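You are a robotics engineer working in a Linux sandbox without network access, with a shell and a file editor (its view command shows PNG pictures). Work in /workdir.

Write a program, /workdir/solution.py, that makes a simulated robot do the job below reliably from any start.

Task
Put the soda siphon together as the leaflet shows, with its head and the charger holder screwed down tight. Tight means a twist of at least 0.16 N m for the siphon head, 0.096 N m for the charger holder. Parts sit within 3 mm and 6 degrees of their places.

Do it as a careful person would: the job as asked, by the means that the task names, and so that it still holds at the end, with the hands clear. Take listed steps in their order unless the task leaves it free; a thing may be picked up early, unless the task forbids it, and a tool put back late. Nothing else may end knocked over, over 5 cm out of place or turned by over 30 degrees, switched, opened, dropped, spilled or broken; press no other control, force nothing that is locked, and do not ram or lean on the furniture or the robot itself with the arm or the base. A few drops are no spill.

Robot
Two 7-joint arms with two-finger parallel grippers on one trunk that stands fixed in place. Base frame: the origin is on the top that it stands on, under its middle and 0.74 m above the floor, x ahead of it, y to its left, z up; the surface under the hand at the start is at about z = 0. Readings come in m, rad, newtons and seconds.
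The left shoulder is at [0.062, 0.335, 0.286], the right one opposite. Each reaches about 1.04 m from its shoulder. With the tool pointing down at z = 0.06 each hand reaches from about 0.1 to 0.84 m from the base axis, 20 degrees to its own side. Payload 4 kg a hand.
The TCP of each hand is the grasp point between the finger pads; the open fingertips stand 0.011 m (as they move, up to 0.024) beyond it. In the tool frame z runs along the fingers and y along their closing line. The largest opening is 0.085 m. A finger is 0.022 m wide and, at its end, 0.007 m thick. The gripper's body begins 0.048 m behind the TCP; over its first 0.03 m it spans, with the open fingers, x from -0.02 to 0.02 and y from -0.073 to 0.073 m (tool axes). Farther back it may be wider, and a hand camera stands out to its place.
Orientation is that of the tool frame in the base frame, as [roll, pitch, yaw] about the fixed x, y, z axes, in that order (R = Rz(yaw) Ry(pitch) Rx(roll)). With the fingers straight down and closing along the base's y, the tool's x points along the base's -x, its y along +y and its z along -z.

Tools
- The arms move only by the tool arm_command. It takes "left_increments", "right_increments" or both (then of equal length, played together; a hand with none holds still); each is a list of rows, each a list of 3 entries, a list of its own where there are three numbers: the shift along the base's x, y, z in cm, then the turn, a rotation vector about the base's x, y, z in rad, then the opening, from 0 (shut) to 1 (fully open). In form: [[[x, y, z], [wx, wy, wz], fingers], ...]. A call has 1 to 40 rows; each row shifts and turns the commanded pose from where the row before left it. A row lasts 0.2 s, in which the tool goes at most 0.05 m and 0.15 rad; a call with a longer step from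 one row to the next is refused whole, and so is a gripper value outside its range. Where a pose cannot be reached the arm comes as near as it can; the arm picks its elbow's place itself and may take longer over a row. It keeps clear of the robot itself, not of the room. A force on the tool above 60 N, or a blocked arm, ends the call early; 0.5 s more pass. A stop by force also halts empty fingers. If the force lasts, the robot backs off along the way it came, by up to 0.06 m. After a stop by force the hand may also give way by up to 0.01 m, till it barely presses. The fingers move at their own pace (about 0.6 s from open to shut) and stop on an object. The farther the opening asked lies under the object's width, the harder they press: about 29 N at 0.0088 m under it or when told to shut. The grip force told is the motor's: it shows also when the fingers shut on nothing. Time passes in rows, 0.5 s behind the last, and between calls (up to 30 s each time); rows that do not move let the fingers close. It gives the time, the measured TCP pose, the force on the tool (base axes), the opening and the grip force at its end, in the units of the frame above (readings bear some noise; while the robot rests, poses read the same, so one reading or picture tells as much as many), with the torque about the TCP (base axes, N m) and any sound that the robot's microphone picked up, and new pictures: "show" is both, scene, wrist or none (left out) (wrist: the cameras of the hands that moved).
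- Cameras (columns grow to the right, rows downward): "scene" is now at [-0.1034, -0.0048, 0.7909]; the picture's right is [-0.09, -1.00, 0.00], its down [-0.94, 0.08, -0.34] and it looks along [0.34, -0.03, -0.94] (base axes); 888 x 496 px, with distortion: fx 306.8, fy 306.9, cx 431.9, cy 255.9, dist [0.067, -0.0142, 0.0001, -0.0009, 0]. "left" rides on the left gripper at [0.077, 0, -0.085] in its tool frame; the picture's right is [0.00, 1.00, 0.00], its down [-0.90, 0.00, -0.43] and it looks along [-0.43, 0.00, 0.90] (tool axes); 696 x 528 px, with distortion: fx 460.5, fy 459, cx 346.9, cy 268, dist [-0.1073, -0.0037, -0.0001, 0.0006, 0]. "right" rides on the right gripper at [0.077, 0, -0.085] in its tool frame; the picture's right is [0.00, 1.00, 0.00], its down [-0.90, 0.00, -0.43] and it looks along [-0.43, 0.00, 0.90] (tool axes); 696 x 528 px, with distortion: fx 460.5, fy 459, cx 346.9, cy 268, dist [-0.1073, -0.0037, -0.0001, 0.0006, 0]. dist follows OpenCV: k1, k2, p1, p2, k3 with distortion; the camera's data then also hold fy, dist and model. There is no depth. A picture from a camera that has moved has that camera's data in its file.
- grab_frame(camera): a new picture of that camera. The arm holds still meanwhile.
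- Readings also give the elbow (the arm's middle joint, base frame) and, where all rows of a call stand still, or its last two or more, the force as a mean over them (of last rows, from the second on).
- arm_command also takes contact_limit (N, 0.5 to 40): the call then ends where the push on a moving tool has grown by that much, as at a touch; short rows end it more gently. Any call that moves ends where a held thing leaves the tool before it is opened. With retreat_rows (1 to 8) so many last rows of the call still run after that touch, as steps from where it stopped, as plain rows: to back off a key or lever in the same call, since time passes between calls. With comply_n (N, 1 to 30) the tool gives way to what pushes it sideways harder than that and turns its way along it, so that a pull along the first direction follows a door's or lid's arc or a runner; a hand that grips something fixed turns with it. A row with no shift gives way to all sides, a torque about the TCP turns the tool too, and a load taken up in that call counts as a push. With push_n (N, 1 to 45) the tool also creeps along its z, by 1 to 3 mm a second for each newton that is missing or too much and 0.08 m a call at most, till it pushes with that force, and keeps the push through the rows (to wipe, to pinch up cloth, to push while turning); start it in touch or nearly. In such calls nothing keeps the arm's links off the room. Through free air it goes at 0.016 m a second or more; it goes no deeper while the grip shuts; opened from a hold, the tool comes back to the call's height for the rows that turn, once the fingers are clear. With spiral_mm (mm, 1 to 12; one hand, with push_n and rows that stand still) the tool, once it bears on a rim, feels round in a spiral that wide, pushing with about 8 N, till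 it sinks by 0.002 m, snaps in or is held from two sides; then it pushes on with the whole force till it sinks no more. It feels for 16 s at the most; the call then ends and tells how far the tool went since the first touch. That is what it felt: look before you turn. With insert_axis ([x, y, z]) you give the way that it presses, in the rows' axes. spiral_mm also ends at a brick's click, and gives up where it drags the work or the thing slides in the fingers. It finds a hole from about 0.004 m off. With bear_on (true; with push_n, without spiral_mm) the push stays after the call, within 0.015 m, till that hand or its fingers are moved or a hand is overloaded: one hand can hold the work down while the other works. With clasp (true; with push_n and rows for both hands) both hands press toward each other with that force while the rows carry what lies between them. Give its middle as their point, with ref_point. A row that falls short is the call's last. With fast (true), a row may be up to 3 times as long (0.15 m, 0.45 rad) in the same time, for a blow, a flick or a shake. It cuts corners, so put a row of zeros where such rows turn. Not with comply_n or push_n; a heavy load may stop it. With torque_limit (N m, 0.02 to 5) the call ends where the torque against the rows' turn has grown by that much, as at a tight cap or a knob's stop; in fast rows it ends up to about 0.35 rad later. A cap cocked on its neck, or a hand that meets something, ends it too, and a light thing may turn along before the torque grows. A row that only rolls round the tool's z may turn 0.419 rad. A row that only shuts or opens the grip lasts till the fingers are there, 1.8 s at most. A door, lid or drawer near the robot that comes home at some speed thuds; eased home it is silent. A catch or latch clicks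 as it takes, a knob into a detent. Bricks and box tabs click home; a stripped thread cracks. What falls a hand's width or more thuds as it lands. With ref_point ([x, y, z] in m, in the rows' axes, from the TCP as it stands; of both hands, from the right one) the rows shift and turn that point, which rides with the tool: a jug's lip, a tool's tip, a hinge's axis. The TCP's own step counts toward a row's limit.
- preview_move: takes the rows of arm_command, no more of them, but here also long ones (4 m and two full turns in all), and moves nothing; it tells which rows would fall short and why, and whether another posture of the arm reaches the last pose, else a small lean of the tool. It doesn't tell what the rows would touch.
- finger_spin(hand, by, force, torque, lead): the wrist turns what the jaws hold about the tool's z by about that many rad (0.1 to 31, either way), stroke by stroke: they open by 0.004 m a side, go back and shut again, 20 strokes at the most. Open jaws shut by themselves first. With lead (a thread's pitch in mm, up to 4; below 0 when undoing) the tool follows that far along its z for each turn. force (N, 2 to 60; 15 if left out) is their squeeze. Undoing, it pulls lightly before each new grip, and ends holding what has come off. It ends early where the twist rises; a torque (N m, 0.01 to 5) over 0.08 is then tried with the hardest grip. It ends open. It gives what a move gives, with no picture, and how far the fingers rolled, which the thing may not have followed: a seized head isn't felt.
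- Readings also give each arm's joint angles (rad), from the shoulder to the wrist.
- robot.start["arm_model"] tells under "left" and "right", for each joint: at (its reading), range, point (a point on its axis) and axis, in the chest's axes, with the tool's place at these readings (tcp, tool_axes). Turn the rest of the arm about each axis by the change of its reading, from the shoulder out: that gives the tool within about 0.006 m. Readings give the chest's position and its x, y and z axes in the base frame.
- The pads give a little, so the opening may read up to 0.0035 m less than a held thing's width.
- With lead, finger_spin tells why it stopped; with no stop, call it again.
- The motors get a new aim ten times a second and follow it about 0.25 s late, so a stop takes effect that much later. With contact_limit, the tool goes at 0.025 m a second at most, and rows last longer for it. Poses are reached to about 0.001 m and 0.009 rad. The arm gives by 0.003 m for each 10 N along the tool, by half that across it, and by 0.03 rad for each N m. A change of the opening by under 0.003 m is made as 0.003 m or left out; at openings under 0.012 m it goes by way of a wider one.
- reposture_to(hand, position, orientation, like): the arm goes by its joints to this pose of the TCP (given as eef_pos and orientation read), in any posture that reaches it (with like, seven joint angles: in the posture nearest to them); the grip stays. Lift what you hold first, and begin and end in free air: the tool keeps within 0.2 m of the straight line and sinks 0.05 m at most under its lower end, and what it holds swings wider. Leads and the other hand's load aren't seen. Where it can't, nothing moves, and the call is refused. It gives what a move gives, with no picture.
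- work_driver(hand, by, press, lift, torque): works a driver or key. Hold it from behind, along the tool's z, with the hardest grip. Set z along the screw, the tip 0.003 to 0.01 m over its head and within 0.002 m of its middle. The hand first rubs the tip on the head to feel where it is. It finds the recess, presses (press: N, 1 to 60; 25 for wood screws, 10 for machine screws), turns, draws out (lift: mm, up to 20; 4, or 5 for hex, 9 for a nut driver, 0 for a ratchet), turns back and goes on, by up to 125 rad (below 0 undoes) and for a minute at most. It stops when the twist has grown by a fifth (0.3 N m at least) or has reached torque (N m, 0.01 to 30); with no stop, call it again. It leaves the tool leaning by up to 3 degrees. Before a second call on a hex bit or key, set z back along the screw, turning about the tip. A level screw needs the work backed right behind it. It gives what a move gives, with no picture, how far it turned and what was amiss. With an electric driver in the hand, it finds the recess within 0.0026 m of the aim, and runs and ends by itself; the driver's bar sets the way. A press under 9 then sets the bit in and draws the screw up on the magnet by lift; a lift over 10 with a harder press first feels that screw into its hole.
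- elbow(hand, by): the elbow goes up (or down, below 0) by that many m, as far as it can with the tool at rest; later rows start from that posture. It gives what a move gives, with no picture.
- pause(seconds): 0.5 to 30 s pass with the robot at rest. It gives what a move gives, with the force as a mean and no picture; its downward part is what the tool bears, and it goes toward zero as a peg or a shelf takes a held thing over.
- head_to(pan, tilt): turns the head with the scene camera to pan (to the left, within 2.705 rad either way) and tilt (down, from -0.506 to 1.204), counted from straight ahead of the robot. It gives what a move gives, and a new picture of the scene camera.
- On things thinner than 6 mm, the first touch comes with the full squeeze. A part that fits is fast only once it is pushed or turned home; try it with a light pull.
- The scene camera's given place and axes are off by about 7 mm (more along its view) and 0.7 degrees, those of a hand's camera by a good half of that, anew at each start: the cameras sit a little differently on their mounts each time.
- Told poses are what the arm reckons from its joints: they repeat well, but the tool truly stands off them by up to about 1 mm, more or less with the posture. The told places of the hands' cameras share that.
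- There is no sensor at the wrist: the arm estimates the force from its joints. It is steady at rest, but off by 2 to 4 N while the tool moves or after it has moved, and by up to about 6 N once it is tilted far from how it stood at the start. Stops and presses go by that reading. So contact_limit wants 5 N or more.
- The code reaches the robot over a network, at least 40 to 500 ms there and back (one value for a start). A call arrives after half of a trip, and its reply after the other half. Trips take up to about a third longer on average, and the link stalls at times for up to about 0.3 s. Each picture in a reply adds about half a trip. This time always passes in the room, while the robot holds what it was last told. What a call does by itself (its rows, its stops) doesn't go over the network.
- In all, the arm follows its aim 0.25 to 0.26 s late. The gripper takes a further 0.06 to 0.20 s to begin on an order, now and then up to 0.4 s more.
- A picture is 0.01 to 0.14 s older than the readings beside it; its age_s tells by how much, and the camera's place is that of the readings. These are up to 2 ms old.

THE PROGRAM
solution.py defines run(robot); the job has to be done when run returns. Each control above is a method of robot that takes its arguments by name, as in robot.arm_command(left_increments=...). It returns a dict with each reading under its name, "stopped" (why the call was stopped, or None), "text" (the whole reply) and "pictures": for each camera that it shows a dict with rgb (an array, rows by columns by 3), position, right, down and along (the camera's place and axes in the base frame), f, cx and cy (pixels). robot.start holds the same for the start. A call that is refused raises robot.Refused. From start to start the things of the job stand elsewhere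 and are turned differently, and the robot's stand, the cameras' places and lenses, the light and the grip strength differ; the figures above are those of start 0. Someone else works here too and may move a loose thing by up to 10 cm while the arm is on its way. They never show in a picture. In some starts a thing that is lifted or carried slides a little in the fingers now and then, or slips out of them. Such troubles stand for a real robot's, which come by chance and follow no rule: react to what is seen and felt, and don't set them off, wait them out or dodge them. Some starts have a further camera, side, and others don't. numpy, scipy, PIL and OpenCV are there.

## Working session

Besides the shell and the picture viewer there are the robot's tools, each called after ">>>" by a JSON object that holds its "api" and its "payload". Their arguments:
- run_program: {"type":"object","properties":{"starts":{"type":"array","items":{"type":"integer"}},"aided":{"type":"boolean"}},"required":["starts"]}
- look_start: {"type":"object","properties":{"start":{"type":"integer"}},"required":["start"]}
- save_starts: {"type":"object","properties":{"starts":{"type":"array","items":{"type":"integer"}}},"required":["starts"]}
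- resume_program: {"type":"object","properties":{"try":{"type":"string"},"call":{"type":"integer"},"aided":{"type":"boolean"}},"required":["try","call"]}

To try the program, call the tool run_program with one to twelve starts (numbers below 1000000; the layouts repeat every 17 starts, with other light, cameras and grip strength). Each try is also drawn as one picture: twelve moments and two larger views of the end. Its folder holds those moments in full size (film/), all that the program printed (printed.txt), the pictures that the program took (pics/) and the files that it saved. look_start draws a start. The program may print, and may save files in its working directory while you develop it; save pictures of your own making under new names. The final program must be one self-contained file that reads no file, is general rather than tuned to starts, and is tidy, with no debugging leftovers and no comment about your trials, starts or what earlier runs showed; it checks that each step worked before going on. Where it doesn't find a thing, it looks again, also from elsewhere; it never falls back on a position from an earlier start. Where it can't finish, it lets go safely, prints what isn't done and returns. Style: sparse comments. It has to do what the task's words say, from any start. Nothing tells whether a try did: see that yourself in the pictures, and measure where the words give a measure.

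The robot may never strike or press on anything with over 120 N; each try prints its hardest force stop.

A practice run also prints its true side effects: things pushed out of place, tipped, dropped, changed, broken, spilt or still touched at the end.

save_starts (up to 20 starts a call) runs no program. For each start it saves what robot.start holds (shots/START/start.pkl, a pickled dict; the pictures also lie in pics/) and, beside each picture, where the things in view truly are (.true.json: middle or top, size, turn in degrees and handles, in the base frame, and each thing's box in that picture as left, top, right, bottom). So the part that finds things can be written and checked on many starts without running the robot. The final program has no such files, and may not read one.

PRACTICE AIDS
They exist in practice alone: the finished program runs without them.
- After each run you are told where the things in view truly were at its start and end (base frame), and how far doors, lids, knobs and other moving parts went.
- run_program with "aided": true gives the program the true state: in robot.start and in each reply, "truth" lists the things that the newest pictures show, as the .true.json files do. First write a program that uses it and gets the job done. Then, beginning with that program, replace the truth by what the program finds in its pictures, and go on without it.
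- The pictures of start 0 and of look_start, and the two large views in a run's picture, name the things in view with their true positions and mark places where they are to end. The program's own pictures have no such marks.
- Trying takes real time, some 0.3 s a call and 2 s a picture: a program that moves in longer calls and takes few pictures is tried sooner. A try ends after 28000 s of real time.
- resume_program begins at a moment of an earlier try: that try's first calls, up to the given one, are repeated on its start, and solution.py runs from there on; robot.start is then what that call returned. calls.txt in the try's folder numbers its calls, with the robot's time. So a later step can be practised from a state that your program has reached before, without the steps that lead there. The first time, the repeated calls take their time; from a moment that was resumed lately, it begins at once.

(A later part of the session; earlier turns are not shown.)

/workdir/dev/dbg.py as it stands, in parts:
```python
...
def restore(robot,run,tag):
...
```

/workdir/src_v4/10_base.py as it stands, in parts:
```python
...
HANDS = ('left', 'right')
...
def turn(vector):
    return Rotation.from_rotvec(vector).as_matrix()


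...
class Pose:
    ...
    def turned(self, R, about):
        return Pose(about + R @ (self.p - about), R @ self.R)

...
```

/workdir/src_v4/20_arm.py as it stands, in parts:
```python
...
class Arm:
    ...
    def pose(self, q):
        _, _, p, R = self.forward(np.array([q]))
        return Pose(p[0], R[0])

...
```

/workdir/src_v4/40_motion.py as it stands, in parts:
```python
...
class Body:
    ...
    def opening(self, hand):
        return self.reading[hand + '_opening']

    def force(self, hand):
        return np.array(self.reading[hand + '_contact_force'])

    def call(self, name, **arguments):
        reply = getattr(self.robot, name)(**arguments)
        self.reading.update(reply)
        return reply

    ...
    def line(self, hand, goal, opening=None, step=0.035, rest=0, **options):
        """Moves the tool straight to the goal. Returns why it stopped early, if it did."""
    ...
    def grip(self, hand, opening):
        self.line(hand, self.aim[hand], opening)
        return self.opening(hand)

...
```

```bash
cd /workdir; cat src/30_shapes.py; cat dev/dbg.py dev/x2.py; cat dev/sb.sh
```

```text
# ---------------------------------------------------------------- shapes

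ORIGIN = Pose(np.zeros(3), np.eye(3))


def box_distance(over):
    return np.linalg.norm(np.maximum(over, 0), axis=-1) + np.minimum(over.max(axis=-1), 0)


class Lathe:
    """A body of revolution. The profile runs up its outside in rows of radius, height (mm) and colour."""

    def __init__(self, profile, rims=True):
        self.rims = rims
        self.corner = np.array([row[:2] for row in profile], float) / 1000
        self.colour = [row[2] for row in profile]
        self.step = np.roll(self.corner, -1, axis=0) - self.corner
        self.normal = unit(self.step[:, ::-1] * [1, -1])
        self.solid = (self.corner[:, 0] > 0) | (self.step[:, 0] != 0)
        self.outer = np.flatnonzero(self.step[:, 1] > 0)
        self.middle = np.array([0, 0, (self.corner[:, 1].min() + self.corner[:, 1].max()) / 2])
        self.bound = np.linalg.norm(self.corner - self.middle[1:], axis=1).max()

    def distance(self, points):
        r, z = np.hypot(points[:, 0], points[:, 1])[:, None], points[:, 2:]
        low, step = self.corner[self.outer], self.step[self.outer]
        radius = np.maximum(low[:, 0], low[:, 0] + step[:, 0])
        over = np.stack([r - radius, np.abs(z - low[:, 1] - step[:, 1] / 2) - step[:, 1] / 2], axis=-1)
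        return box_distance(over).min(axis=1)

    def hides(self, eye, points):
        ray = eye - points
        corner, step = self.corner[self.solid], self.step[self.solid]
        rise = np.where(np.abs(step[:, 1]) < 2e-5, 2e-5, step[:, 1])
        slope = step[:, 0] / rise
        r0 = corner[:, 0] + slope * (points[:, 2:] - corner[:, 1])
        r1 = slope * ray[:, 2:]
        a = (ray[:, :2] ** 2).sum(axis=1)[:, None] - r1 ** 2
        b = (points[:, :2] * ray[:, :2]).sum(axis=1)[:, None] - r0 * r1
        root = b ** 2 - a * ((points[:, :2] ** 2).sum(axis=1)[:, None] - r0 ** 2)
        t = (-b + np.sqrt(np.abs(root)) * np.array([-1, 1])[:, None, None]) / np.where(a == 0, 1e-15, a)
        share = (points[:, 2:] + t * ray[:, 2:] - corner[:, 1]) / rise
        beyond = 0.0012 / np.linalg.norm(ray, axis=1)[:, None]
        return ((root > 0) & (t > beyond) & (t < 1) & (share >= 0) & (share <= 1)).any(axis=(0, 2))

    def outline(self, eye, spacing):
        points, tangents = [np.empty((0, 3))], [np.empty((0, 3))]
        far, bearing = np.hypot(eye[0], eye[1]) + 1e-9, np.arctan2(eye[1], eye[0])
        for i, (r, z) in enumerate(self.corner):
            before, after = self.normal[i - 1], self.normal[i]
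            if r > 0 and self.rims:
                angle = np.linspace(0, 2 * np.pi, max(8, int(2 * np.pi * r / spacing)), endpoint=False)
                view = np.stack([far * np.cos(angle - bearing) - r, np.full(len(angle), eye[2] - z)], axis=1)
                seen = np.stack([view @ before > 0, view @ after > 0])
                sharp = before @ after < 0.75 or self.colour[i] != self.colour[i - 1]
                angle = angle[seen.any(axis=0) if sharp else seen[0] != seen[1]]
                points.append(np.stack([r * np.cos(angle), r * np.sin(angle), np.full(len(angle), z)], axis=1))
                tangents.append(np.stack([-np.sin(angle), np.cos(angle), 0 * angle], axis=1))
            cosine = (r - after[1] * (eye[2] - z) / after[0]) / far if after[0] > 0.05 else 2
            if abs(cosine) < 1:
                n = max(1, round(np.linalg.norm(self.step[i]) / spacing))
                for angle in bearing + np.arccos(cosine) * np.array([-1, 1]):
                    plane = np.array([heading(angle), UP])
                    points.append((self.corner[i] + np.outer((np.arange(n) + 0.5) / n, self.step[i])) @ plane)
                    tangents.append(np.tile(unit(self.step[i] @ plane), (n, 1)))
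        return np.vstack(points), np.vstack(tangents)

    def surface(self, spacing):
        points, normals, colours = [], [], []
        for i in np.flatnonzero(self.solid):
            n = max(1, round(np.linalg.norm(self.step[i]) / spacing))
            for r, z in self.corner[i] + np.outer((np.arange(n) + 0.5) / n, self.step[i]):
                for angle in np.linspace(0, 2 * np.pi, max(4, int(2 * np.pi * r / spacing)), endpoint=False):
                    points.append(r * heading(angle) + z * UP)
                    normals.append(self.normal[i, 0] * heading(angle) + self.normal[i, 1] * UP)
                    colours.append(self.colour[i])
        return np.array(points), np.array(normals), np.array(colours)


class Squashed:
    """A lathe pressed narrower along its y."""

    def __init__(self, lathe, share):
        self.lathe, self.scale, self.middle, self.bound = lathe, np.array([1, share, 1]), lathe.middle, lathe.bound

    def hides(self, eye, points):
        return self.lathe.hides(eye / self.scale, points / self.scale)

    def outline(self, eye, spacing):
        points, tangents = self.lathe.outline(eye / self.scale, spacing)
        return points * self.scale, unit(tangents * self.scale)


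class Block:
    def __init__(self, low, high):
        low, high = np.array(low, float), np.array(high, float)
        self.middle, self.half = (low + high) / 2, np.abs(high - low) / 2
        self.bound = np.linalg.norm(self.half)

    def distance(self, points):
        return box_distance(np.abs(points - self.middle) - self.half)

    def hides(self, eye, points):
        ray = eye - points + 1e-12
        t = (self.middle - points + self.half * np.array([-1, 1])[:, None, None]) / ray
        enter, leave = t.min(axis=0).max(axis=1), t.max(axis=0).min(axis=1)
        return (enter < leave) & (leave < 1) & (leave * np.linalg.norm(ray, axis=1) > 0.0012)


class Balls:
    def __init__(self, balls):
        self.centres, self.radii = balls[:, :3], balls[:, 3]
        self.middle = self.centres.mean(axis=0)
        self.bound = (np.linalg.norm(self.centres - self.middle, axis=1) + self.radii).max()

    def distance(self, points):
        return (cdist(points, self.centres) - self.radii).min(axis=1)


class Shape:
    """Lathes and blocks, each with its pose."""

    def __init__(self, *pieces):
        self.pieces = [piece if isinstance(piece, tuple) else (piece, ORIGIN) for piece in pieces]

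    def at(self, pose):
        return Shape(*[(piece, pose @ place) for piece, place in self.pieces])

    def __add__(self, other):
        return Shape(*self.pieces, *other.pieces)

    def distance(self, points, limit=0.15):
        flat = points.reshape(-1, 3)
        best = np.full(len(flat), limit)
        for piece, place in self.pieces:
            near = ((flat - place.map(piece.middle)) ** 2).sum(axis=1) < (piece.bound + limit) ** 2
            if near.any():
                best[near] = np.minimum(best[near], piece.distance(place.unmap(flat[near])))
        return best.reshape(points.shape[:-1])

    def hides(self, eye, points):
        hidden = np.zeros(len(points), bool)
        ray = unit(points - eye)
        for piece, place in self.pieces:
            to = place.map(piece.middle) - eye
            near = ~hidden & (to @ to - (ray @ to) ** 2 < piece.bound ** 2)
            if near.any():
                hidden[near] = piece.hides(place.unmap(eye), place.unmap(points[near]))
        return hidden

    def outline(self, eye, spacing):
        """Points on the edges and silhouettes that can be seen from the eye, and their directions."""
        found = [(piece.outline(place.unmap(eye), spacing), place) for piece, place in self.pieces]
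        points = np.vstack([place.map(p) for (p, _), place in found])
        tangents = np.vstack([t @ place.R.T for (_, t), place in found])
        seen = ~self.hides(eye, points) & (np.abs((unit(points - eye) * tangents).sum(axis=1)) < 0.95)
        return points[seen], tangents[seen]

    def surface(self, spacing):
        found = [(piece.surface(spacing), place) for piece, place in self.pieces]
        return (np.vstack([place.map(s[0]) for s, place in found]), np.vstack([s[1] @ place.R.T for s, place in found]),
                np.concatenate([s[2] for s, _ in found]))


def rod(a, b, radius, colour='dark'):
    """A cylinder between two points; all in mm."""
    a, b = np.array(a, float), np.array(b, float)
    length = np.linalg.norm(b - a)
    profile = [(0, 0, colour), (radius, 0, colour), (radius, length, colour), (0, length, colour)]
    return Lathe(profile, rims=False), Pose(a / 1000, frame_about(b - a))


def bent_rod(radius, colour, *corners):
    return [rod((a[0], 0, a[1]), (b[0], 0, b[1]), radius, colour) for a, b in zip(corners, corners[1:])]


def painted(colour, *corners):
    return [(r, z, colour) for r, z in corners]


class Kind:
    """A kind of part: its telling colour, its shape, and the band (from, to, in mm) by which it is held."""

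    def __init__(self, name, colour, band, profile, extras=()):
        self.name, self.colour, self.band = name, colour, np.array(band) / 1000
        self.body = Lathe(profile)
        self.shape = Shape(self.body, *extras)
        self.radius, self.height = self.body.corner.max(axis=0)
        self.skin = self.shape.surface(0.004)
        self.hull = self.shape.surface(0.009)[0]
        rims = [r * heading(a) + z * UP for r, z in self.body.corner for a in np.arange(24) * np.pi / 12]
        self.hull = np.vstack([self.hull[self.shape.distance(self.hull) > -0.002], rims])
        self.ring = self.height < self.radius
        tips = np.radians(np.arange(80, 100, 0.5))
        tip = min(tips, key=lambda a: ((self.body.corner - self.body.middle[1:]) @ [np.sin(a), -np.cos(a)]).max())
        self.lying = [turn([tip, 0, 0]) @ turn(roll * UP) for roll in ((-0.36, np.pi + 0.36) if extras else (0,))]
        self.rests = [turn(a * UP) for a in (np.radians(np.arange(0, 360, 20)) if extras else (0,))]
        self.rests += [turn(a * UP) @ R for a in np.radians(np.arange(0, 360, 12)) for R in self.lying if not self.ring or a < np.pi]
        if self.radius < self.height < 0.063:
            self.rests.append(turn([np.pi, 0, 0]))

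    def width_at(self, height):
        outside = self.body.corner[self.body.outer]
        return 2 * outside[outside[:, 1] < height][-1, 0]


BOTTLE = Kind('bottle', 'red', (142, 162),
              painted('dark', (0, 0), (38, 0), (38, 4.7)) + painted('red', (30, 12), (29.9, 122), (27, 130))
              + painted('steel', (19.35, 130), (19.35, 162), (15, 162), (15, 10), (0, 10)))
COLLAR = Kind('collar', 'brass', (0, 11), painted('brass', (20.2, 0), (27, 0), (27, 11), (20.2, 11)))
SLEEVE = Kind('sleeve', 'white', (42, 50),
              painted('white', (5.85, 0), (12.3, 0), (14.4, 3.9), (14.4, 42), (18.6, 42), (18.6, 50), (5.85, 50)))
TUBE = Kind('tube', 'blue', (154, 164), painted('blue', (0, 0), (4, 0), (5.1, 3), (5.1, 154), (9, 154), (9, 162), (7.9, 164), (0, 164)))
SEAL = Kind('seal', 'orange', (0, 10), painted('orange', (9.85, 0), (18.1, 0), (18.1, 10), (9.85, 10)))
HEAD = Kind('head', 'brass', (54, 78),
            painted('steel', (20.7, 0), (26.1, 0), (26.1, 45.5), (20.9, 50.4))
            + painted('brass', (13.4, 50.4), (13.4, 78), (9.5, 78), (9.5, 52), (0, 52)) + painted('steel', (0, 42), (20.7, 42)),
            bent_rod(4.6, 'steel', (24, 41.3), (42.5, 41.3), (49.5, 37.6), (59.3, 16))
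            + bent_rod(3.9, 'dark', (-23, 43.3), (-37, 43.3), (-42.2, 39.4), (-54.2, 8.6)))
CHARGER = Kind('charger', 'brass', (40, 58),
               painted('brass', (0, 0), (4.35, 0), (4.35, 8.4), (8.85, 19.7), (8.85, 56.5), (8, 60.1), (4.6, 64), (0, 65)))
HOLDER = Kind('holder', 'dark', (33, 57), painted('dark', (14.4, 0), (17.6, 0), (17.6, 57.1), (12.8, 62), (0, 62), (0, 58), (14.4, 58)))
KINDS = (BOTTLE, COLLAR, SLEEVE, TUBE, SEAL, HEAD, CHARGER, HOLDER)
# The room that the spout and the lever need as the head turns on the bottle.
SWEEP = Shape(Lathe(painted('dark', (0, 150), (59, 150), (65, 158), (65, 205), (0, 205))))

SPAN = 0.085
MOUNT = Pose([0.07685, 0, -0.08455], np.array([[0, 1, 0], [-0.9025, 0, -0.4307], [-0.4307, 0, 0.9025]]).T)


def fingertip(opening):
    """How far the fingertips stand beyond the TCP."""
    return np.sqrt(0.0571 ** 2 - (opening / 2 - 0.0059) ** 2) - 0.0329


def hand_balls(opening):
    """The hand as balls (x, y, z, radius) in the tool frame."""
    y, tip = opening / 2, fingertip(opening)
    finger = [(x, y + out, tip - back, 0) for x in (-0.011, 0, 0.011) for out in (0, 0.007) for back in (0, 0.01, 0.022)]
    finger += [(0, y + 0.008, tip - 0.025, 0.008), (0, y + 0.012, tip - 0.044, 0.012), (0, 0.036 + y / 2, -0.048, 0.016),
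               (0, 0.054, -0.072, 0.02), (0, 0.022, -0.066, 0.021), (0.066, 0.028, -0.163, 0.025)]
    body = [(0, 0, -0.068, 0.021), (0, 0, -0.105, 0.04), (0, 0, -0.14, 0.042), (0, 0, -0.18, 0.043),
            (0.083, 0, -0.098, 0.023), (0.055, 0, -0.112, 0.014), (0.066, 0, -0.163, 0.025), (-0.043, 0, -0.1, 0.024)]
    finger = np.array(finger)
    return np.vstack([finger, finger * [1, -1, 1, 1], body])


HAND_BULK = hand_balls(SPAN)[hand_balls(SPAN)[:, 3] > 0.015]
TABLE = Block((-2, -2, -0.2), (2, 2, 0))
POST = Shape(rod((0, 0, 0), (0, 0, 55), 53), rod((0, 0, 100), (-175, 0, 790), 20),
             Block((-0.09, -0.034, 0.085), (0.08, 0.03, 0.104)), Block((-0.04, -0.035, 0), (0.04, 0.035, 0.09)),
             Block((-0.19, -0.05, 0.75), (-0.08, 0.05, 0.85)))
BOARD = Block((-0.16, -0.4, 0), (0.16, 0.4, 0.009))
BOARD_TOP = 0.009
# The two wooden stands, and the walls, window sill and leaflet, in the frame of the work board.
STANDS = Shape(rod((-20, 260, 0), (-20, 260, 69), 11), rod((-20, -260, 0), (-20, -260, 40), 14.5))
SURROUNDS = Shape(Block((0.36, -2, 0), (1, 2, 2)), Block((-2, 0.595, 0), (2, 1, 2)),
                  Block((0.3, -2, 0.25), (1, 2, 2)), Block((0.165, -0.63, 0), (0.4, -0.04, 0.275)))

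import pickle,time,sys
np.set_printoptions(precision=3,suppress=True,linewidth=170)
_N=[0]; _fit=fit; _LOG=[]
def _overlay(shot,shapes,middle,half,size=360,others=Shape()):
    c=shot.project(middle); z=size/(2*half); M=np.array([[z,0,size/2-z*c[0]],[0,z,size/2-z*c[1]]])
    im=cv2.warpAffine((255*(np.clip(shot.rgb,0,255)/255)**0.8).astype(np.uint8),M,(size,size),flags=cv2.INTER_CUBIC)
    for sh,col in zip(shapes,[(255,0,255),(0,255,255),(255,255,0)]*5):
        uv=shot.outline(sh,middle,others,pixels=max(1.5,7/z))[1]
        for u in uv@M[:,:2].T+M[:,2]: cv2.circle(im,(int(round(u[0]*16)),int(round(u[1]*16))),12,col,-1,cv2.LINE_AA,4)
    return im
def _save(tag,shot,shapes,middle,r):
    _N[0]+=1; im=_overlay(shot,shapes,middle,r/shot.pixel_size(middle)); cv2.putText(im,f'{_N[0]} {tag}',(4,14),0,0.45,(255,255,0),1,cv2.LINE_AA)
    cv2.imwrite(f'ov_{_N[0]:03d}.jpg',im[...,::-1])
def _wrap(cls,name,after=None,before=None):
    f=getattr(cls,name)
    def g(self,*a,**k):
        if before: before(self,*a,**k)
        r=f(self,*a,**k)
        if after: after(self,r,*a,**k)
        return r
    setattr(cls,name,g)
def _shot(self,r,camera): self._last=r; self.bench and setattr(self.bench,'_last',r)
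_wrap(Worker,'shot',_shot)
def _track(self,r,kind,shot,*a):
    p=self.loose[kind]; _save(f'track {kind.name} {r and round(r*1000,1)}',shot,[self.shape(kind).at(p)],p.map(kind.body.middle),kind.body.bound*1.4)
_wrap(Bench,'track',_track)
def _hold0(self,hand,*shots): self._before=self.held[hand].pose; _BEST[0]=0
def _hold(self,r,hand,shot,*more):
    k,g,h=self.held[hand]; p=shot.tool@h; self._moved=np.linalg.norm(h.p-self._before.p)*1000
    if not getattr(self,'_meas',0):
        print('   held',k.name,f'sup {_BEST[0]:.2f} moved {self._moved:.1f} lean',np.degrees(np.arctan2(-h.axis[0],-h.axis[2])).round(1),'w',self.body.opening(hand),self.body.reading[hand+'_finger_force'])
        _save(f'held {k.name}',shot,[k.shape.at(p)],p.map(k.body.middle*0.3),max(0.04,k.body.bound*1.2))
    self._hsup=_BEST[0]
_wrap(Worker,'check_hold',_hold,_hold0)
def _reach(self,kind,plan,*a,**k): g=plan.grasp; print('  reach',kind.name,plan.hand,'lean',np.degrees(g.lean).round(),'beyond',g.beyond,'spare',g.spare,'cost',round(plan.cost,1),'t',self.body.reading['clock'])
_wrap(Worker,'reach',None,_reach)
_SUP=[0]; _BEST=[0]
def _locate(self,r,shots,*a): self._shots=shots; self._sup=_SUP[0]
def fit(*a,**k):
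    r=_fit(*a,**k); _SUP[0]=r.support; _BEST[0]=max(_BEST[0],r.support); return r
_wrap(Bench,'locate',_locate)
def _pres(self,r,kind,*a): print(f'    presence {kind.name} {r:.2f}')
_wrap(Bench,'presence',_pres)
def _m0(self,*a): self._meas=1
def _m1(self,r,kind,hands):
    self._meas=0; B=self.bench; part,mouth=r; b=B.loose[BOTTLE]
    d=b.R.T@(part.p-mouth)*1000
    print(f'    meas {kind.name} n{len(hands)} off {d[0]:.2f} {d[1]:.2f} z {b.unmap(part.p)[2]*1000:.1f} tilt {np.degrees(angle_between(part.axis,b.axis)):.2f} sup {B._sup:.2f} {self._hsup:.2f} moved {self._moved:.1f} bz {b.p[2]*1000:.1f} mouth {(b.unmap(mouth)*1000).round(1)} F',self.body.force(hands[0]),'t',self.body.reading['clock'])
    for s in B._shots: _save(f'meas {kind.name}',s,[kind.shape.at(part),B.shape(BOTTLE).at(b)],mouth+0.005*UP,0.05)
_wrap(Job,'measure',_m1,_m0)
def _insp(self,r,kind,shots,*a,**k):
    if k.get('cover'): return
    p=self.loose[BOTTLE].inv()@r.pose; print(f'    inspect {kind.name}',((p.map(kind.height*UP)-kind.height*UP)*1000).round(1),f'tilt {np.degrees(angle_between(p.axis,UP)):.1f} spin {np.degrees(np.arctan2(p.R[1,0],p.R[0,0])):.0f} sup {r.support:.2f}')
    for s in shots: _save(f'insp {kind.name}',s,[kind.shape.at(r.pose),self.things(kind)],r.pose.map(kind.height*UP*0.8),0.06)
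_wrap(Bench,'inspect',_insp)
def _watch(self,r,hand,point,*a):
    if len(r)>1:
        e=(self.body.pose(r[1])@MOUNT).p-point; o=(self.body.pose(hand)@MOUNT).p-point
        print('   watch',r[1],'slant',np.degrees(angle_between(e,UP)).round(),'across',np.degrees(angle_between(e*[1,1,0],o*[1,1,0])).round(),'t',self.body.reading['clock'])
    else: print('   watch NONE')
_wrap(Job,'watch',_watch)
def _line(self,r,hand,goal,*a,**k):
    if VERB[0]:
        p=self.pose(hand); print('      line',hand[0],'err',((p.p-goal.p)*1000).round(2),(rotvec(p.R@goal.R.T)*1000).round(1),r,'F',self.force(hand),'M',self.reading[hand+'_moment'],'w',self.opening(hand),self.reading[hand+'_finger_force'],'t',self.reading['clock'])
VERB=[0]
def _spin(self,r,kind,hand,turns,**k): print('   spin',turns,r,self.body.reading.get('fingers rolled'),self.body.reading.get('strokes'),'tcp',self.body.pose(hand).p,self.body.reading.get('sound'),'t',self.body.reading['clock'])
_wrap(Job,'spin',_spin)
_wrap(Body,'line',_line)
_CALLS=[0]
def _count(self,*a,**k): _CALLS[0]+=1
_wrap(Body,'call',_count); _wrap(Worker,'picture',_count)
def dump(job,tag):
    pickle.dump(({q.name:(p.p,p.R) for q,p in job.bench.loose.items()},{q.name:(p.p,p.R) for q,p in job.bench.mounted.items()},(job.bench.board.p,job.bench.board.R),{h:(m.p,m.R) for h,m in job.mount.items()},job.gains,{h:(job.body.aim[h].p,job.body.aim[h].R) for h in HANDS},job.body.asked,job.body.robot.start['arm_model'] and {k:v for k,v in job.body.robot.start.items() if k not in('pictures','truth')}),open(f'state_{tag}.pkl','wb')); print('DUMP',tag,job.body.reading['clock'],'calls',_CALLS[0])
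def restore(robot,run,tag):
    import glob
    K={k.name:k for k in KINDS}; l,m,b,mo,g,aim,asked,st=pickle.load(open(glob.glob(f'/workdir/runs/{run}*/state_{tag}.pkl')[0],'rb'))
    now={k:v for k,v in robot.start.items() if k!='arm_model'}; robot.start=st; job=Job(robot); job.body.reading.update(now); job.bench=Bench(Pose(*b),job.body.frame)
    job.bench.loose={K[k]:Pose(*v) for k,v in l.items()}; job.bench.mounted={K[k]:Pose(*v) for k,v in m.items()}
    job.mount={h:Pose(*v) for h,v in mo.items()}; job.gains=g; job.body.aim={h:Pose(*v) for h,v in aim.items()}; job.body.asked=asked
    job.seated=set(job.bench.mounted); job.done=set(job.seated)
    return job

import traceback
_JOB=[None]
_fp=Job.fit_part
def _fit_part(self,kind):
    _JOB[0]=self
    try: _fp(self,kind)
    except Exception as e:
        print('SETBACK',type(e).__name__,str(e)[:200],'t',self.body.reading['clock'],'calls',_CALLS[0],[f.name for f in traceback.extract_tb(e.__traceback__)][2:]); raise
    dump(self,kind.name)
Job.fit_part=_fit_part
def _spot(self,r,kinds,shots,*a,**k): print('   spot',[(q.name,(self.loose[q].map(q.body.middle)).round(3).tolist(),round(float(self.loose[q].axis[2]),2)) if q in self.loose else q.name+'?' for q in kinds])
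_wrap(Bench,'spot',_spot)
def _snd(self,r,name,**k):
    if r.get('sound') or r.get('stopped') and name!='finger_spin': print('      !',name,r.get('stopped'),'sound',r.get('sound'),'t',r['clock'])
_wrap(Body,'call',_snd)
_run=run
def run(robot):
    _run(robot)
    print(' '*1500)
#!/bin/bash
# setbacks per start
for d in /workdir/runs/$1*; do echo "== $(basename $d): $(grep -c meas $d/printed.txt) meas; $(grep -E '^(Not done|The siphon)' $d/printed.txt)"; grep -E 'SETBACK|  ! |Error|NONE' $d/printed.txt | grep -v 'changed by as much' | cut -c1-${2:-170} | sed 's/ t [0-9.]* calls/ c/' | uniq -c | head -${3:-12}; done
```

```bash
cd /workdir; for s in 101 102 104 105 106 108 111 112 113 114 115 116; do echo == $s; grep -i "spin" runs/023_start$s/printed.txt | cut -c1-170 | head -3; done | head -60
```

```text
== 101
    inspect collar [  0.1  -0.  130. ] tilt 0.5 spin -111 sup 0.70
    inspect sleeve [  0.5   0.1 120. ] tilt 0.8 spin -90 sup 0.70
    inspect tube [ 1.1 -0.6 15.7] tilt 1.4 spin -135 sup 0.70
== 102
    inspect collar [  0.3  -0.5 130.2] tilt 0.1 spin -21 sup 0.71
    inspect sleeve [  0.7  -0.8 120.3] tilt 1.7 spin 22 sup 0.33
    inspect sleeve [  0.6  -0.6 120.1] tilt 3.1 spin 22 sup 0.32
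== 104
    inspect collar [  0.3  -0.6 130.5] tilt 0.4 spin 47 sup 0.73
    inspect sleeve [  1.6  -0.7 120.2] tilt 0.2 spin -22 sup 0.58
    inspect tube [ 2.6 -0.9 15.8] tilt 1.7 spin -23 sup 0.68
== 105
    inspect collar [  0.2   0.1 130.1] tilt 0.2 spin -89 sup 0.75
    inspect sleeve [ -0.   -0.9 120.3] tilt 1.3 spin -135 sup 0.32
    inspect sleeve [ -0.   -1.  120.3] tilt 1.4 spin -135 sup 0.31
== 106
    inspect collar [ -0.2  -0.2 130.5] tilt 0.5 spin -21 sup 0.76
    inspect sleeve [  0.1   0.3 120.1] tilt 0.2 spin 112 sup 0.62
    inspect tube [-0.7  0.4 15.5] tilt 0.4 spin 180 sup 0.79
== 108
    inspect collar [  0.1  -0.1 130.9] tilt 0.2 spin -135 sup 0.67
    inspect sleeve [  0.1  -0.1 120.2] tilt 0.3 spin -135 sup 0.56
    inspect tube [-0.2 -1.3 15.9] tilt 0.5 spin -135 sup 0.73
== 111
    inspect collar [  0.2   0.4 130.4] tilt 0.7 spin -89 sup 0.79
    inspect sleeve [  0.    0.2 120.1] tilt 0.5 spin 137 sup 0.52
    inspect tube [-0.4  1.  15.8] tilt 0.1 spin 135 sup 0.73
== 112
    inspect collar [  0.1   0.2 130.4] tilt 1.5 spin -112 sup 0.79
    inspect sleeve [  0.9  -0.4 120. ] tilt 1.3 spin -136 sup 0.52
    inspect tube [ 0.3 -0.4 15.4] tilt 0.5 spin -158 sup 0.73
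== 113
    inspect collar [  0.2   0.1 130.1] tilt 0.5 spin -89 sup 0.65
    inspect sleeve [  0.2  -0.1 119.9] tilt 0.6 spin -90 sup 0.68
    inspect tube [ 0.2 -1.1 15.5] tilt 0.9 spin -90 sup 0.83
== 114
    inspect collar [  0.5  -0.6 129.7] tilt 0.4 spin 158 sup 0.71
    inspect sleeve [  0.4  -0.4 120.2] tilt 0.3 spin -113 sup 0.53
    inspect tube [ 0.4 -0.7 15.8] tilt 0.4 spin -158 sup 0.77
== 115
    inspect collar [  0.2   0.1 130.3] tilt 0.7 spin -68 sup 0.79
    inspect sleeve [ -0.4  -0.7 120.2] tilt 0.3 spin -133 sup 0.61
    inspect tube [-0.6  0.5 16. ] tilt 0.6 spin 135 sup 0.79
== 116
    inspect collar [ -0.1  -0.2 130. ] tilt 0.2 spin 0 sup 0.74
    inspect sleeve [ -0.   -0.2 119.6] tilt 2.3 spin 157 sup 0.66
    inspect tube [ 0.  -0.7 15.6] tilt 0.8 spin 157 sup 0.73
```

```bash
cd /workdir; grep -nE "^   spin|inspect (head|holder)|reach (head|bottle|holder)|SETBACK" runs/023_start104/printed.txt | cut -c1-190
```

```text
2:  reach bottle right lean -25.0 beyond 0.0046 spare 0.02 cost 1.4 t 46.2
4:SETBACK Setback the bottle is not where it was t 79.8 calls 37 ['ready_bottle', 'pick', 'g', 'reach', 'look_at', 'forget']
7:  reach bottle right lean 25.0 beyond 0.0046 spare 0.02 cost 1.3 t 88.9
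63:  reach head right lean 60.0 beyond 0.0 spare 0.02 cost 4.4 t 372.3
73:    inspect head [ -0.9  -1.3 154.6] tilt 0.5 spin 156 sup 0.63
75:  reach bottle left lean 80.0 beyond 0.008 spare 0.025 cost 9.7 t 439.2
76:  reach head right lean 0.0 beyond 0 spare 0.02 cost 0.3 t 455.4
77:    inspect head [ -0.1  -0.4 153.9] tilt 0.2 spin -136 sup 0.60
78:   spin 1 None 6.283 4 tcp [ 0.372 -0.079  0.239] None t 497.1
79:    inspect head [ -0.3  -0.1 151. ] tilt 0.2 spin -150 sup 0.59
80:   spin 1 None 6.283 4 tcp [ 0.372 -0.078  0.236] None t 530.6
81:    inspect head [ -0.1   0.2 147.9] tilt 0.2 spin -133 sup 0.59
82:   spin 1 None 6.283 4 tcp [ 0.372 -0.078  0.233] None t 564.6
83:    inspect head [ -0.4   0.6 145.1] tilt 0.2 spin 180 sup 0.60
84:   spin 1 the twist at the wrist rose to the torque asked for 0.297 2 tcp [ 0.373 -0.078  0.232] None t 578.3
85:    inspect head [  0.6   1.7 144.8] tilt 0.1 spin 146 sup 0.58
86:   spin 1 None 6.283 6 tcp [ 0.374 -0.077  0.231] None t 631.5
87:    inspect head [ -0.2   0.4 146.5] tilt 2.0 spin -32 sup 0.23
88:SETBACK Setback the head is not between the fingers t 637.9 calls 299 ['screw', 'run_down', 'height_on_thread']
89:    inspect head [  0.3   1.  145.3] tilt 0.2 spin 149 sup 0.65
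91:  reach bottle left lean 80.0 beyond 0.008 spare 0.025 cost 9.9 t 652.1
92:  reach head right lean 0.0 beyond 0 spare 0.02 cost 0.5 t 668.5
93:    inspect head [ -0.7   0.1 145. ] tilt 0.3 spin 149 sup 0.71
94:   spin 1 None 6.283 6 tcp [ 0.375 -0.075  0.233] None t 729.7
95:    inspect head [ -0.1   1.2 145.1] tilt 0.1 spin 150 sup 0.71
96:   spin 1 None 6.283 6 tcp [ 0.376 -0.075  0.232] None t 781.6
97:    inspect head [  0.1   2.1 144.9] tilt 0.2 spin 150 sup 0.69
98:   spin 1 None 6.283 9 tcp [ 0.375 -0.073  0.231] None t 853.6
99:    inspect head [  1.    1.7 144.3] tilt 0.2 spin -27 sup 0.62
100:   spin 1 None 6.283 3 tcp [ 0.375 -0.073  0.23 ] None t 879.9
101:    inspect head [  0.3   3.  145.1] tilt 0.2 spin 150 sup 0.65
102:   spin 1 None 6.283 5 tcp [ 0.376 -0.073  0.229] None t 927.4
103:    inspect head [  0.6   0.8 149.5] tilt 1.0 spin -16 sup 0.19
104:SETBACK Setback the head is not between the fingers t 933.7 calls 336 ['screw', 'run_down', 'height_on_thread']
105:    inspect head [  0.2   1.1 145.3] tilt 0.2 spin 150 sup 0.65
107:  reach bottle left lean 80.0 beyond 0.008 spare 0.025 cost 9.9 t 948.2
108:  reach head right lean 0.0 beyond 0 spare 0.02 cost 0.5 t 964.6
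109:    inspect head [ -0.5   0.8 144.8] tilt 0.2 spin 150 sup 0.70
110:   spin 1 None 6.283 5 tcp [ 0.376 -0.072  0.232] None t 1018.5
111:    inspect head [ -0.4   1.5 145.1] tilt 0.2 spin 150 sup 0.67
112:   spin 1 the twist at the wrist rose to the torque asked for 4.992 6 tcp [ 0.376 -0.071  0.232] None t 1068.9
113:    inspect head [ -0.1   2.1 145.1] tilt 0.3 spin 150 sup 0.67
114:   spin 1 None 6.266 4 tcp [ 0.376 -0.071  0.233] None t 1116.7
115:    inspect head [  0.    2.  144.5] tilt 0.2 spin 150 sup 0.71
116:   spin 1 the twist at the wrist rose to the torque asked for 1.03 2 tcp [ 0.375 -0.071  0.233] None t 1133.6
117:    inspect head [  0.    2.3 144.5] tilt 0.2 spin -35 sup 0.60
118:   spin 1 the twist at the wrist rose to the torque asked for 5.271 4 tcp [ 0.376 -0.07   0.233] None t 1170.2
119:    inspect head [  0.5   2.9 145.2] tilt 0.3 spin 150 sup 0.68
120:    inspect head [  0.3   1.  145.3] tilt 0.2 spin 150 sup 0.65
135:  reach holder right lean 110.0 beyond 0.0047 spare 0.02 cost 8.2 t 1234.5
139:SETBACK Setback the holder needs another grip t 1268.2 calls 439 ['seat']
140:  reach holder right lean 60.0 beyond 0.0043 spare 0.02 cost 3.7 t 1268.2
149:    inspect holder [  0.2  -0.2 216.4] tilt 0.3 spin 112 sup 0.77
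151:  reach bottle left lean 80.0 beyond 0.008 spare 0.025 cost 9.7 t 1316.2
152:  reach holder right lean 0.0 beyond 0 spare 0.02 cost 0.5 t 1332.1
153:    inspect holder [  0.9  -0.  217.2] tilt 0.0 spin -0 sup 0.71
154:   spin 1 None 6.283 4 tcp [ 0.377 -0.07   0.281] None t 1373.6
155:    inspect holder [  1.5   0.8 215. ] tilt 0.1 spin -0 sup 0.69
156:   spin 1 None 6.283 4 tcp [ 0.378 -0.069  0.279] None t 1407.5
157:    inspect holder [  1.8   1.7 213.1] tilt 0.0 spin -0 sup 0.69
158:   spin 1 None 6.283 4 tcp [ 0.379 -0.068  0.278] None t 1441.4
159:    inspect holder [  2.3   2.8 211.3] tilt 0.0 spin -0 sup 0.71
160:   spin 1 None 6.283 4 tcp [ 0.379 -0.067  0.276] None t 1475.3
161:    inspect holder [  2.3   3.2 209.2] tilt 0.1 spin -0 sup 0.69
162:   spin 1 the twist at the wrist rose to the torque asked for 0.035 2 tcp [ 0.379 -0.067  0.276] None t 1487.7
163:    inspect holder [  2.    3.2 209. ] tilt 0.1 spin -0 sup 0.66
164:   spin 1 the twist at the wrist rose to the torque asked for 0.035 2 tcp [ 0.379 -0.067  0.276] None t 1500.3
165:    inspect holder [  0.2  -0.  217.9] tilt 0.0 spin -0 sup 0.11
166:SETBACK Setback the holder is not between the fingers t 1506.0 calls 509 ['screw', 'run_down', 'height_on_thread']
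167:    inspect holder [  0.1  -0.1 208.3] tilt 0.0 spin -0 sup 0.75
169:  reach bottle left lean 80.0 beyond 0.008 spare 0.025 cost 9.9 t 1519.6
170:  reach holder right lean 0.0 beyond 0 spare 0.02 cost 0.5 t 1535.3
171:    inspect holder [  0.8  -0.2 209.2] tilt 0.1 spin 0 sup 0.64
172:   spin 1 the twist at the wrist rose to the torque asked for 0.035 2 tcp [ 0.38  -0.068  0.275] None t 1555.6
173:    inspect holder [  0.7  -0.  209.1] tilt 0.1 spin 0 sup 0.63
174:   spin 1 the twist at the wrist rose to the torque asked for 0.035 2 tcp [ 0.38  -0.068  0.275] None t 1568.2
175:    inspect holder [  0.9  -0.3 209.1] tilt 0.0 spin 0 sup 0.61
176:    inspect holder [  0.2  -0.1 208.2] tilt 0.0 spin 0 sup 0.74
```

```bash
cd /workdir; for s in 101 102 105 106 108 111 112 113 114 115 116; do echo == $s; grep -E "^   spin" runs/023_start$s/printed.txt | sed -E 's/The twist[^0-9]*/STOP /; s/tcp.*//' | awk '{printf "%s | ", substr($0,9,70)} END {print ""}' | sed -E 's/the twist[a-z ,]*/STOP /g' | cut -c1-700; done
```

```text
== 101
1 None 6.283 3  | 1 None 6.283 3  | 1 None 6.283 3  | 1 STOP 0.035 2  | 1 STOP 2.461 6  | 1 None 6.283 3  | 1 None 6.283 3  | 1 None 6.283 3  | 1 None 6.283 3  | 1 STOP 0.035 2  | 1 STOP 0.035 2  | 
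== 102
1 None 6.283 4  | 1 None 6.283 4  | 1 None 6.283 4  | 1 STOP 4.381 6  | 1 None 6.283 6  | 1 STOP 3.944 6  | 1 STOP 3.578 7  | 1 None 6.283 4  | 1 None 6.283 4  | 1 None 6.283 4  | 1 STOP 5.655 5  | 1 STOP 0.035 2  | 
== 105
1 None 6.283 4  | 1 None 6.283 4  | 1 None 6.283 4  | 1 STOP 0.035 2  | 1 STOP 2.461 6  | 1 None 6.283 4  | 1 None 6.283 4  | 1 None 6.283 4  | 1 None 6.283 4  | 1 STOP 0.035 2  | 1 STOP 0.035 2  | 
== 106
1 None 6.283 3  | 1 None 6.283 3  | 1 STOP 5.585 4  | 1 STOP 0.279 2  | 1 None 6.283 3  | 1 None 6.283 3  | 1 None 6.283 3  | 1 STOP 5.62 4  | 1 STOP 0.035 2  | 
== 108
1 None 6.283 4  | 1 None 6.283 4  | 1 None 6.283 4  | 1 None 6.283 4  | 1 STOP 0.297 2  | 1 None 6.283 8  | 1 STOP 1.03 2  | 1 STOP 2.426 4  | 1 None 6.283 4  | 1 None 6.283 4  | 1 None 6.283 4  | 1 None 6.283 4  | 1 STOP 0.035 2  | 1 STOP 0.017 2  | 
== 111
1 None 6.283 4  | 1 None 6.283 4  | 1 None 6.283 4  | 1 STOP 1.012 4  | 1 STOP 0.401 2  | 1 None 6.283 3  | 1 None 6.283 3  | 1 None 6.283 3  | 1 None 6.283 3  | 1 STOP 0.035 2  | 1 STOP 0.035 2  | 
== 112
1 None 6.283 3  | 1 None 6.283 4  | 1 None 6.283 4  | 1 STOP 0.192 2  | 1 STOP 0.017 2  | 1 None 6.283 3  | 1 None 6.283 3  | 1 None 6.283 3  | 1 STOP 5.637 4  | 1 STOP 0.017 2  | 
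== 113
1 None 6.283 4  | 1 None 6.283 4  | 1 None 6.283 4  | 1 STOP 0.035 2  | 1 STOP 0.506 2  | 1 None 6.283 3  | 1 None 6.283 3  | 1 None 6.283 3  | 1 None 6.283 3  | 1 STOP 0.017 2  | 1 STOP 0.035 2  | 
== 114
1 None 6.283 4  | 1 None 6.283 4  | 1 None 6.283 4  | 1 None 6.283 8  | 1 STOP 1.222 4  | 1 None 6.283 6  | 1 STOP 0.035 2  | 1 STOP 3.77 7  | 1 None 6.283 4  | 1 None 6.283 4  | 1 None 6.283 4  | 1 None 6.283 4  | 1 STOP 0.035 2  | 1 STOP 0.017 2  | 
== 115
1 None 6.283 3  | 1 None 6.283 3  | 1 STOP 5.952 4  | 1 STOP 0.995 4  | 1 None 6.283 4  | 1 None 6.283 4  | 1 None 6.283 4  | 1 STOP 5.655 5  | 1 STOP 0.035 2  | 
== 116
1 None 6.283 3  | 1 None 6.283 3  | 1 None 6.283 3  | 1 STOP 0.035 2  | 1 STOP 0.017 2  | 1 None 6.283 4  | 1 None 6.283 4  | 1 None 6.283 4  | 1 None 6.283 4  | 1 STOP 0.035 2  | 1 STOP 0.035 2  | 
```

```bash
cd /workdir; ls runs/023_start104 | grep -v ov_ | head -20; grep -n finger_spin runs/023_start104/calls.txt | head -8 | cut -c1-400; ls runs
```

```text
calls.txt
film
film.png
pics
printed.txt
solution.py
state_charger.pkl
state_collar.pkl
state_head.pkl
state_holder.pkl
state_seal.pkl
state_sleeve.pkl
state_tube.pkl
286:286 497.1 s finger_spin
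288:288 530.6 s finger_spin
290:290 564.6 s finger_spin
292:292 578.3 s finger_spin
294:294 631.5 s finger_spin
323:323 729.7 s finger_spin
325:325 781.6 s finger_spin
327:327 853.6 s finger_spin
002_start1
003_start0
004_start4
005_start4
006_start4
007_start0
008_start1
008_start2
008_start3
008_start5
009_start10
009_start11
009_start12
009_start13
009_start14
009_start15
009_start16
009_start4
009_start6
009_start7
009_start8
009_start9
010_start10
010_start3
010_start4
011_start4
012_start10
012_start4
013_start10
014_start10
015_start10
016_start10
017_start10
018_start10
018_start4
018_start7
019_start10
020_start10
021_start100
021_start101
021_start102
021_start103
021_start104
021_start105
021_start106
021_start107
021_start108
021_start109
021_start110
021_start111
022_start106
023_start101
023_start102
023_start104
023_start105
023_start106
023_start108
023_start111
023_start112
023_start113
023_start114
023_start115
023_start116
```

```bash
cd /workdir; cat dev/x3.py; cat dev/x4.py; cat dev/build.sh; grep -n DUMP runs/023_start104/printed.txt;  grep -n DUMP runs/023_start114/printed.txt
```

```text
def run(robot):
    job=restore(robot,'021_start106','tube'); B=job.bench; body=job.body
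    for k in (COLLAR,SLEEVE,TUBE): B.mounted[k]=upright(PLACES[k].rest,B.mounted[k])
    plan=body.choose(job.grasp_plans(SEAL,grasps(SEAL,B.pose(SEAL)),HANDS),B.room())
    job.reach(SEAL,plan); h=plan.hand; out=[]
    def snap(tag):
        p=job.picture(h); tool=told_eye(p)@MOUNT.inv()
        out.append((tag,{k:v for k,v in p.items()},body.opening(h),(B.pose(SEAL).p,B.pose(SEAL).R),(job.mount[h].p,job.mount[h].R)))
        print(tag,'opening',body.opening(h),'force',body.reading[h+'_finger_force'])
    snap('open')
    for under in (0.001,0.002,0.003,0.004,0.005,0.007,0.009,0.02):
        body.grip(h,0.05); body.grip(h,0.0362-under); snap(under)
        on=body.aim[h]
        print(body.line(h,on.shifted(0.015*UP),step=0.012)); snap(('lifted',under))
        body.line(h,on,step=0.004)
    pickle.dump(out,open('seal.pkl','wb'))
    body.grip(h,0.05)
    print('done'+' '*1500)
def run(robot):
    job=restore(robot,'014_start10','ready'); b=job.body; bench=job.bench; VERB[0]=0
    h='right'; b.aim[h]=b.pose(h); b.grip(h,0.075)
    R=frame_about(-UP,heading(np.radians(-122)))
    b.line(h,Pose(b.aim[h].p,R)); b.line(h,Pose([0.3058,0.068,0.196],R),step=0.01,contact_limit=8)
    print(b.grip(h,0.03),b.reading['right_finger_force'])
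    for i in range(12):
        g=b.aim[h]; g=g.turned(turn(0.04*g.axis),g.p); b.line(h,g,rest=2); brief(b.reading,h); print(b.reading['left_moment'], [l for l in b.reading['text'].split('\n') if 'sound' in l or 'hear' in l]); truth(job,('siphon head','siphon bottle'))
    b.grip(h,0.075); truth(job,('siphon head','siphon bottle'))
#!/bin/bash
cd /workdir; cat src/*.py > dev/sol.py
cat dev/sol.py "$@" > solution.py
22:DUMP collar 208.3 calls 110
34:DUMP sleeve 269.1 calls 150
47:DUMP tube 320.2 calls 189
62:DUMP seal 372.3 calls 229
122:DUMP head 1192.3 calls 381
134:DUMP charger 1234.5 calls 418
178:DUMP holder 1588.0 calls 548
18:DUMP collar 174.8 calls 91
36:DUMP sleeve 265.6 calls 150
50:DUMP tube 318.6 calls 189
62:DUMP seal 368.3 calls 225
101:DUMP head 833.2 calls 334
113:DUMP charger 876.0 calls 371
148:DUMP holder 1183.4 calls 469
```

```bash
cd /workdir; sed -n 280,300p runs/023_start104/calls.txt; cat dev/xl.py; cat > dev/x5.py <<'E'

def run(robot):
    job=restore(robot,'023_start104','seal'); b=job.body; h='right'
    b.aim={k:b.pose(k) for k in HANDS}; b.asked={'left':0.051,'right':b.opening(h)}
    def br(tag): print(tag,'R M',np.array(b.reading['right_moment']),'F',b.force('right'),'L M',np.array(b.reading['left_moment']),'F',b.force('left'),'w',b.opening(h),b.reading['right_finger_force'],b.reading['left_finger_force'],'p',b.pose(h).p*1000,'yaw',round(b.reading['right_orientation'][2],3),b.reading.get('sound'))
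    def tr():
        r=robot.grab_frame(camera='right')
        for t in r.get('truth',[]):
            if 'siphon' in str(t.get('name')): print('     ',{k:v for k,v in t.items() if k not in ('box','size')})
    br('start'); tr()
    def spin(**k):
        r=b.call('finger_spin',hand=h,**k); b.aim[h]=b.pose(h); b.asked[h]=b.opening(h); print(k,r['stopped'],r.get('fingers rolled'),r.get('strokes')); br('  after')
        return r
    r=spin(by=1.0,force=25,torque=0.32,lead=3); print(r['text']); tr()
    b.grip(h,0.0); b.line(h,b.aim[h],rest=4); br('shut')
    a0=b.aim[h]
    for i in range(14):
        g=b.aim[h]; g=g.turned(turn(0.01*g.axis),g.p); b.line(h,g,rest=3); br(f'roll {i}')
    for i in range(4):
        g=b.aim[h]; g=g.turned(turn(0.1*g.axis),g.p); b.line(h,g,rest=3); br(f'ROLL {i}')
    b.grip(h,0.04); br('open'); tr(); b.line(h,a0)
    for tq in (0.2,0.24,0.28,0.32,0.4):
        spin(by=1.0,force=25,torque=tq,lead=3)
    for tq in (0.2,0.24,0.28,0.32,0.4):
        spin(by=1.0,force=60,torque=tq)
    tr()
    print(' '*1500)
E
dev/build.sh dev/dbg.py dev/x5.py; python3 -c "import solution"
```

```text
280 458.1 s grab_frame
281 459.7 s arm_command
282 459.9 s grab_frame
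283 461.2 s arm_command
284 463.2 s arm_command
285 463.4 s grab_frame
286 497.1 s finger_spin
287 497.2 s grab_frame
288 530.6 s finger_spin
289 530.7 s grab_frame
290 564.6 s finger_spin
291 564.8 s grab_frame
292 578.3 s finger_spin
293 578.5 s grab_frame
294 631.5 s finger_spin
295 631.6 s grab_frame
296 633.5 s arm_command
297 635.2 s arm_command
298 636.5 s arm_command
299 637.9 s arm_command
300 640.7 s reposture_to

def truth(job,names=('siphon head','siphon bottle','rubber seal','soda charger','charger holder'),r=None,cam='scene'):
    r=r or job.body.robot.grab_frame(camera=cam)
    t=r.get('truth') or []
    print('TRUTH',[(x['name'][7:],x['centre'],x['yaw'],x['tilt'],x['foot_top_z']) for x in t if x['name'] in names])
def brief(r,h):
    print({k.replace(h+'_',''):v for k,v in r.items() if k not in('text','pictures','truth') and (k.startswith(h) and 'joint' not in k and 'elbow' not in k and 'mean' not in k or not k.startswith(('left','right','chest','head')))})
```

>>> {"api": "resume_program", "payload": {"try": "023_start104", "call": 293, "aided": true}}

```text
start 104: the program ran to its end; ended at 531 s after 37 calls; force stops 0; side effects: siphon bottle is still touched; picture: runs/024_start104/film.png
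truly, at the start (base frame, m): siphon bottle middle [0.126, -0.187, 0.081], turned 178.0 degrees; neck collar middle [0.288, 0.066, 0.015], turned -130.0 degrees; level sleeve middle [0.303, 0.28, 0.034], turned 80.0 degrees; riser tube middle [0.337, 0.182, 0.091], turned -90.0 degrees; rubber seal middle [0.188, 0.141, 0.011], turned -150.0 degrees; soda charger middle [0.312, -0.388, 0.042], turned -143.0 degrees; siphon head middle [0.293, -0.297, 0.034], turned 23.0 degrees; charger holder middle [0.165, -0.087, 0.018], turned -108.0 degrees; green work board middle [0.357, -0.078, 0.035], turned -90.0 degrees; siphon leaflet middle [0.633, -0.433, 0.133], turned -92.0 degrees
truly, at the end (base frame, m): siphon bottle middle [0.372, -0.078, 0.09], turned 179.0 degrees; neck collar middle [0.371, -0.078, 0.145], turned -121.0 degrees; level sleeve middle [0.372, -0.079, 0.154], turned -97.0 degrees; riser tube middle [0.372, -0.078, 0.107], turned -118.0 degrees; rubber seal middle [0.371, -0.077, 0.184], turned -51.0 degrees; soda charger middle [0.312, -0.388, 0.042], turned -143.0 degrees; siphon head middle [0.132, 0.101, 0.025], turned -111.0 degrees; charger holder middle [0.165, -0.087, 0.018], turned -108.0 degrees; green work board middle [0.357, -0.078, 0.035], turned -90.0 degrees; siphon leaflet middle [0.633, -0.433, 0.133], turned -92.0 degrees
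jaws are shut, and hold nothing 0.0 0
  after R M [0.15 0.48 0.01] F [ 2.9  0.2 -0.1] L M [-0.29 -0.14  0.29] F [-1.8 -1.1  0.9] w 0.0 20.5 24.5 p [371.7 -79.  242.2] yaw -0.541 None
{'by': 1.0, 'force': 60, 'torque': 0.32} the jaws are shut, and hold nothing 0.0 0
  after R M [0.13 0.49 0.01] F [ 2.9  0.3 -0.1] L M [-0.21  0.01  0.12] F [-1.7 -0.6  0.9] w 0.0 20.5 24.0 p [371.6 -79.  242.2] yaw -0.541 None
{'by': 1.0, 'force': 60, 'torque': 0.4} the jaws are shut, and hold nothing 0.0 0
  after R M [0.13 0.5  0.01] F [ 3.   0.3 -0.2] L M [-0.22  0.    0.35] F [-2.1 -0.6  0.9] w 0.0 20.6 24.6 p [371.7 -79.  242.2] yaw -0.541 None
      {'name': 'siphon bottle', 'centre': [0.372, -0.078, 0.09], 'yaw': 179.0, 'tilt': 0, 'foot_top_z': [0.009, 0.171]}
      {'name': 'siphon head', 'centre': [0.132, 0.101, 0.025], 'yaw': -111.0, 'tilt': 90, 'foot_top_z': [-0.021, 0.071]}
      {'name': 'siphon leaflet', 'centre': [0.633, -0.433, 0.133], 'yaw': -92.0, 'tilt': 0, 'foot_top_z': [0.0, 0.265]}
```

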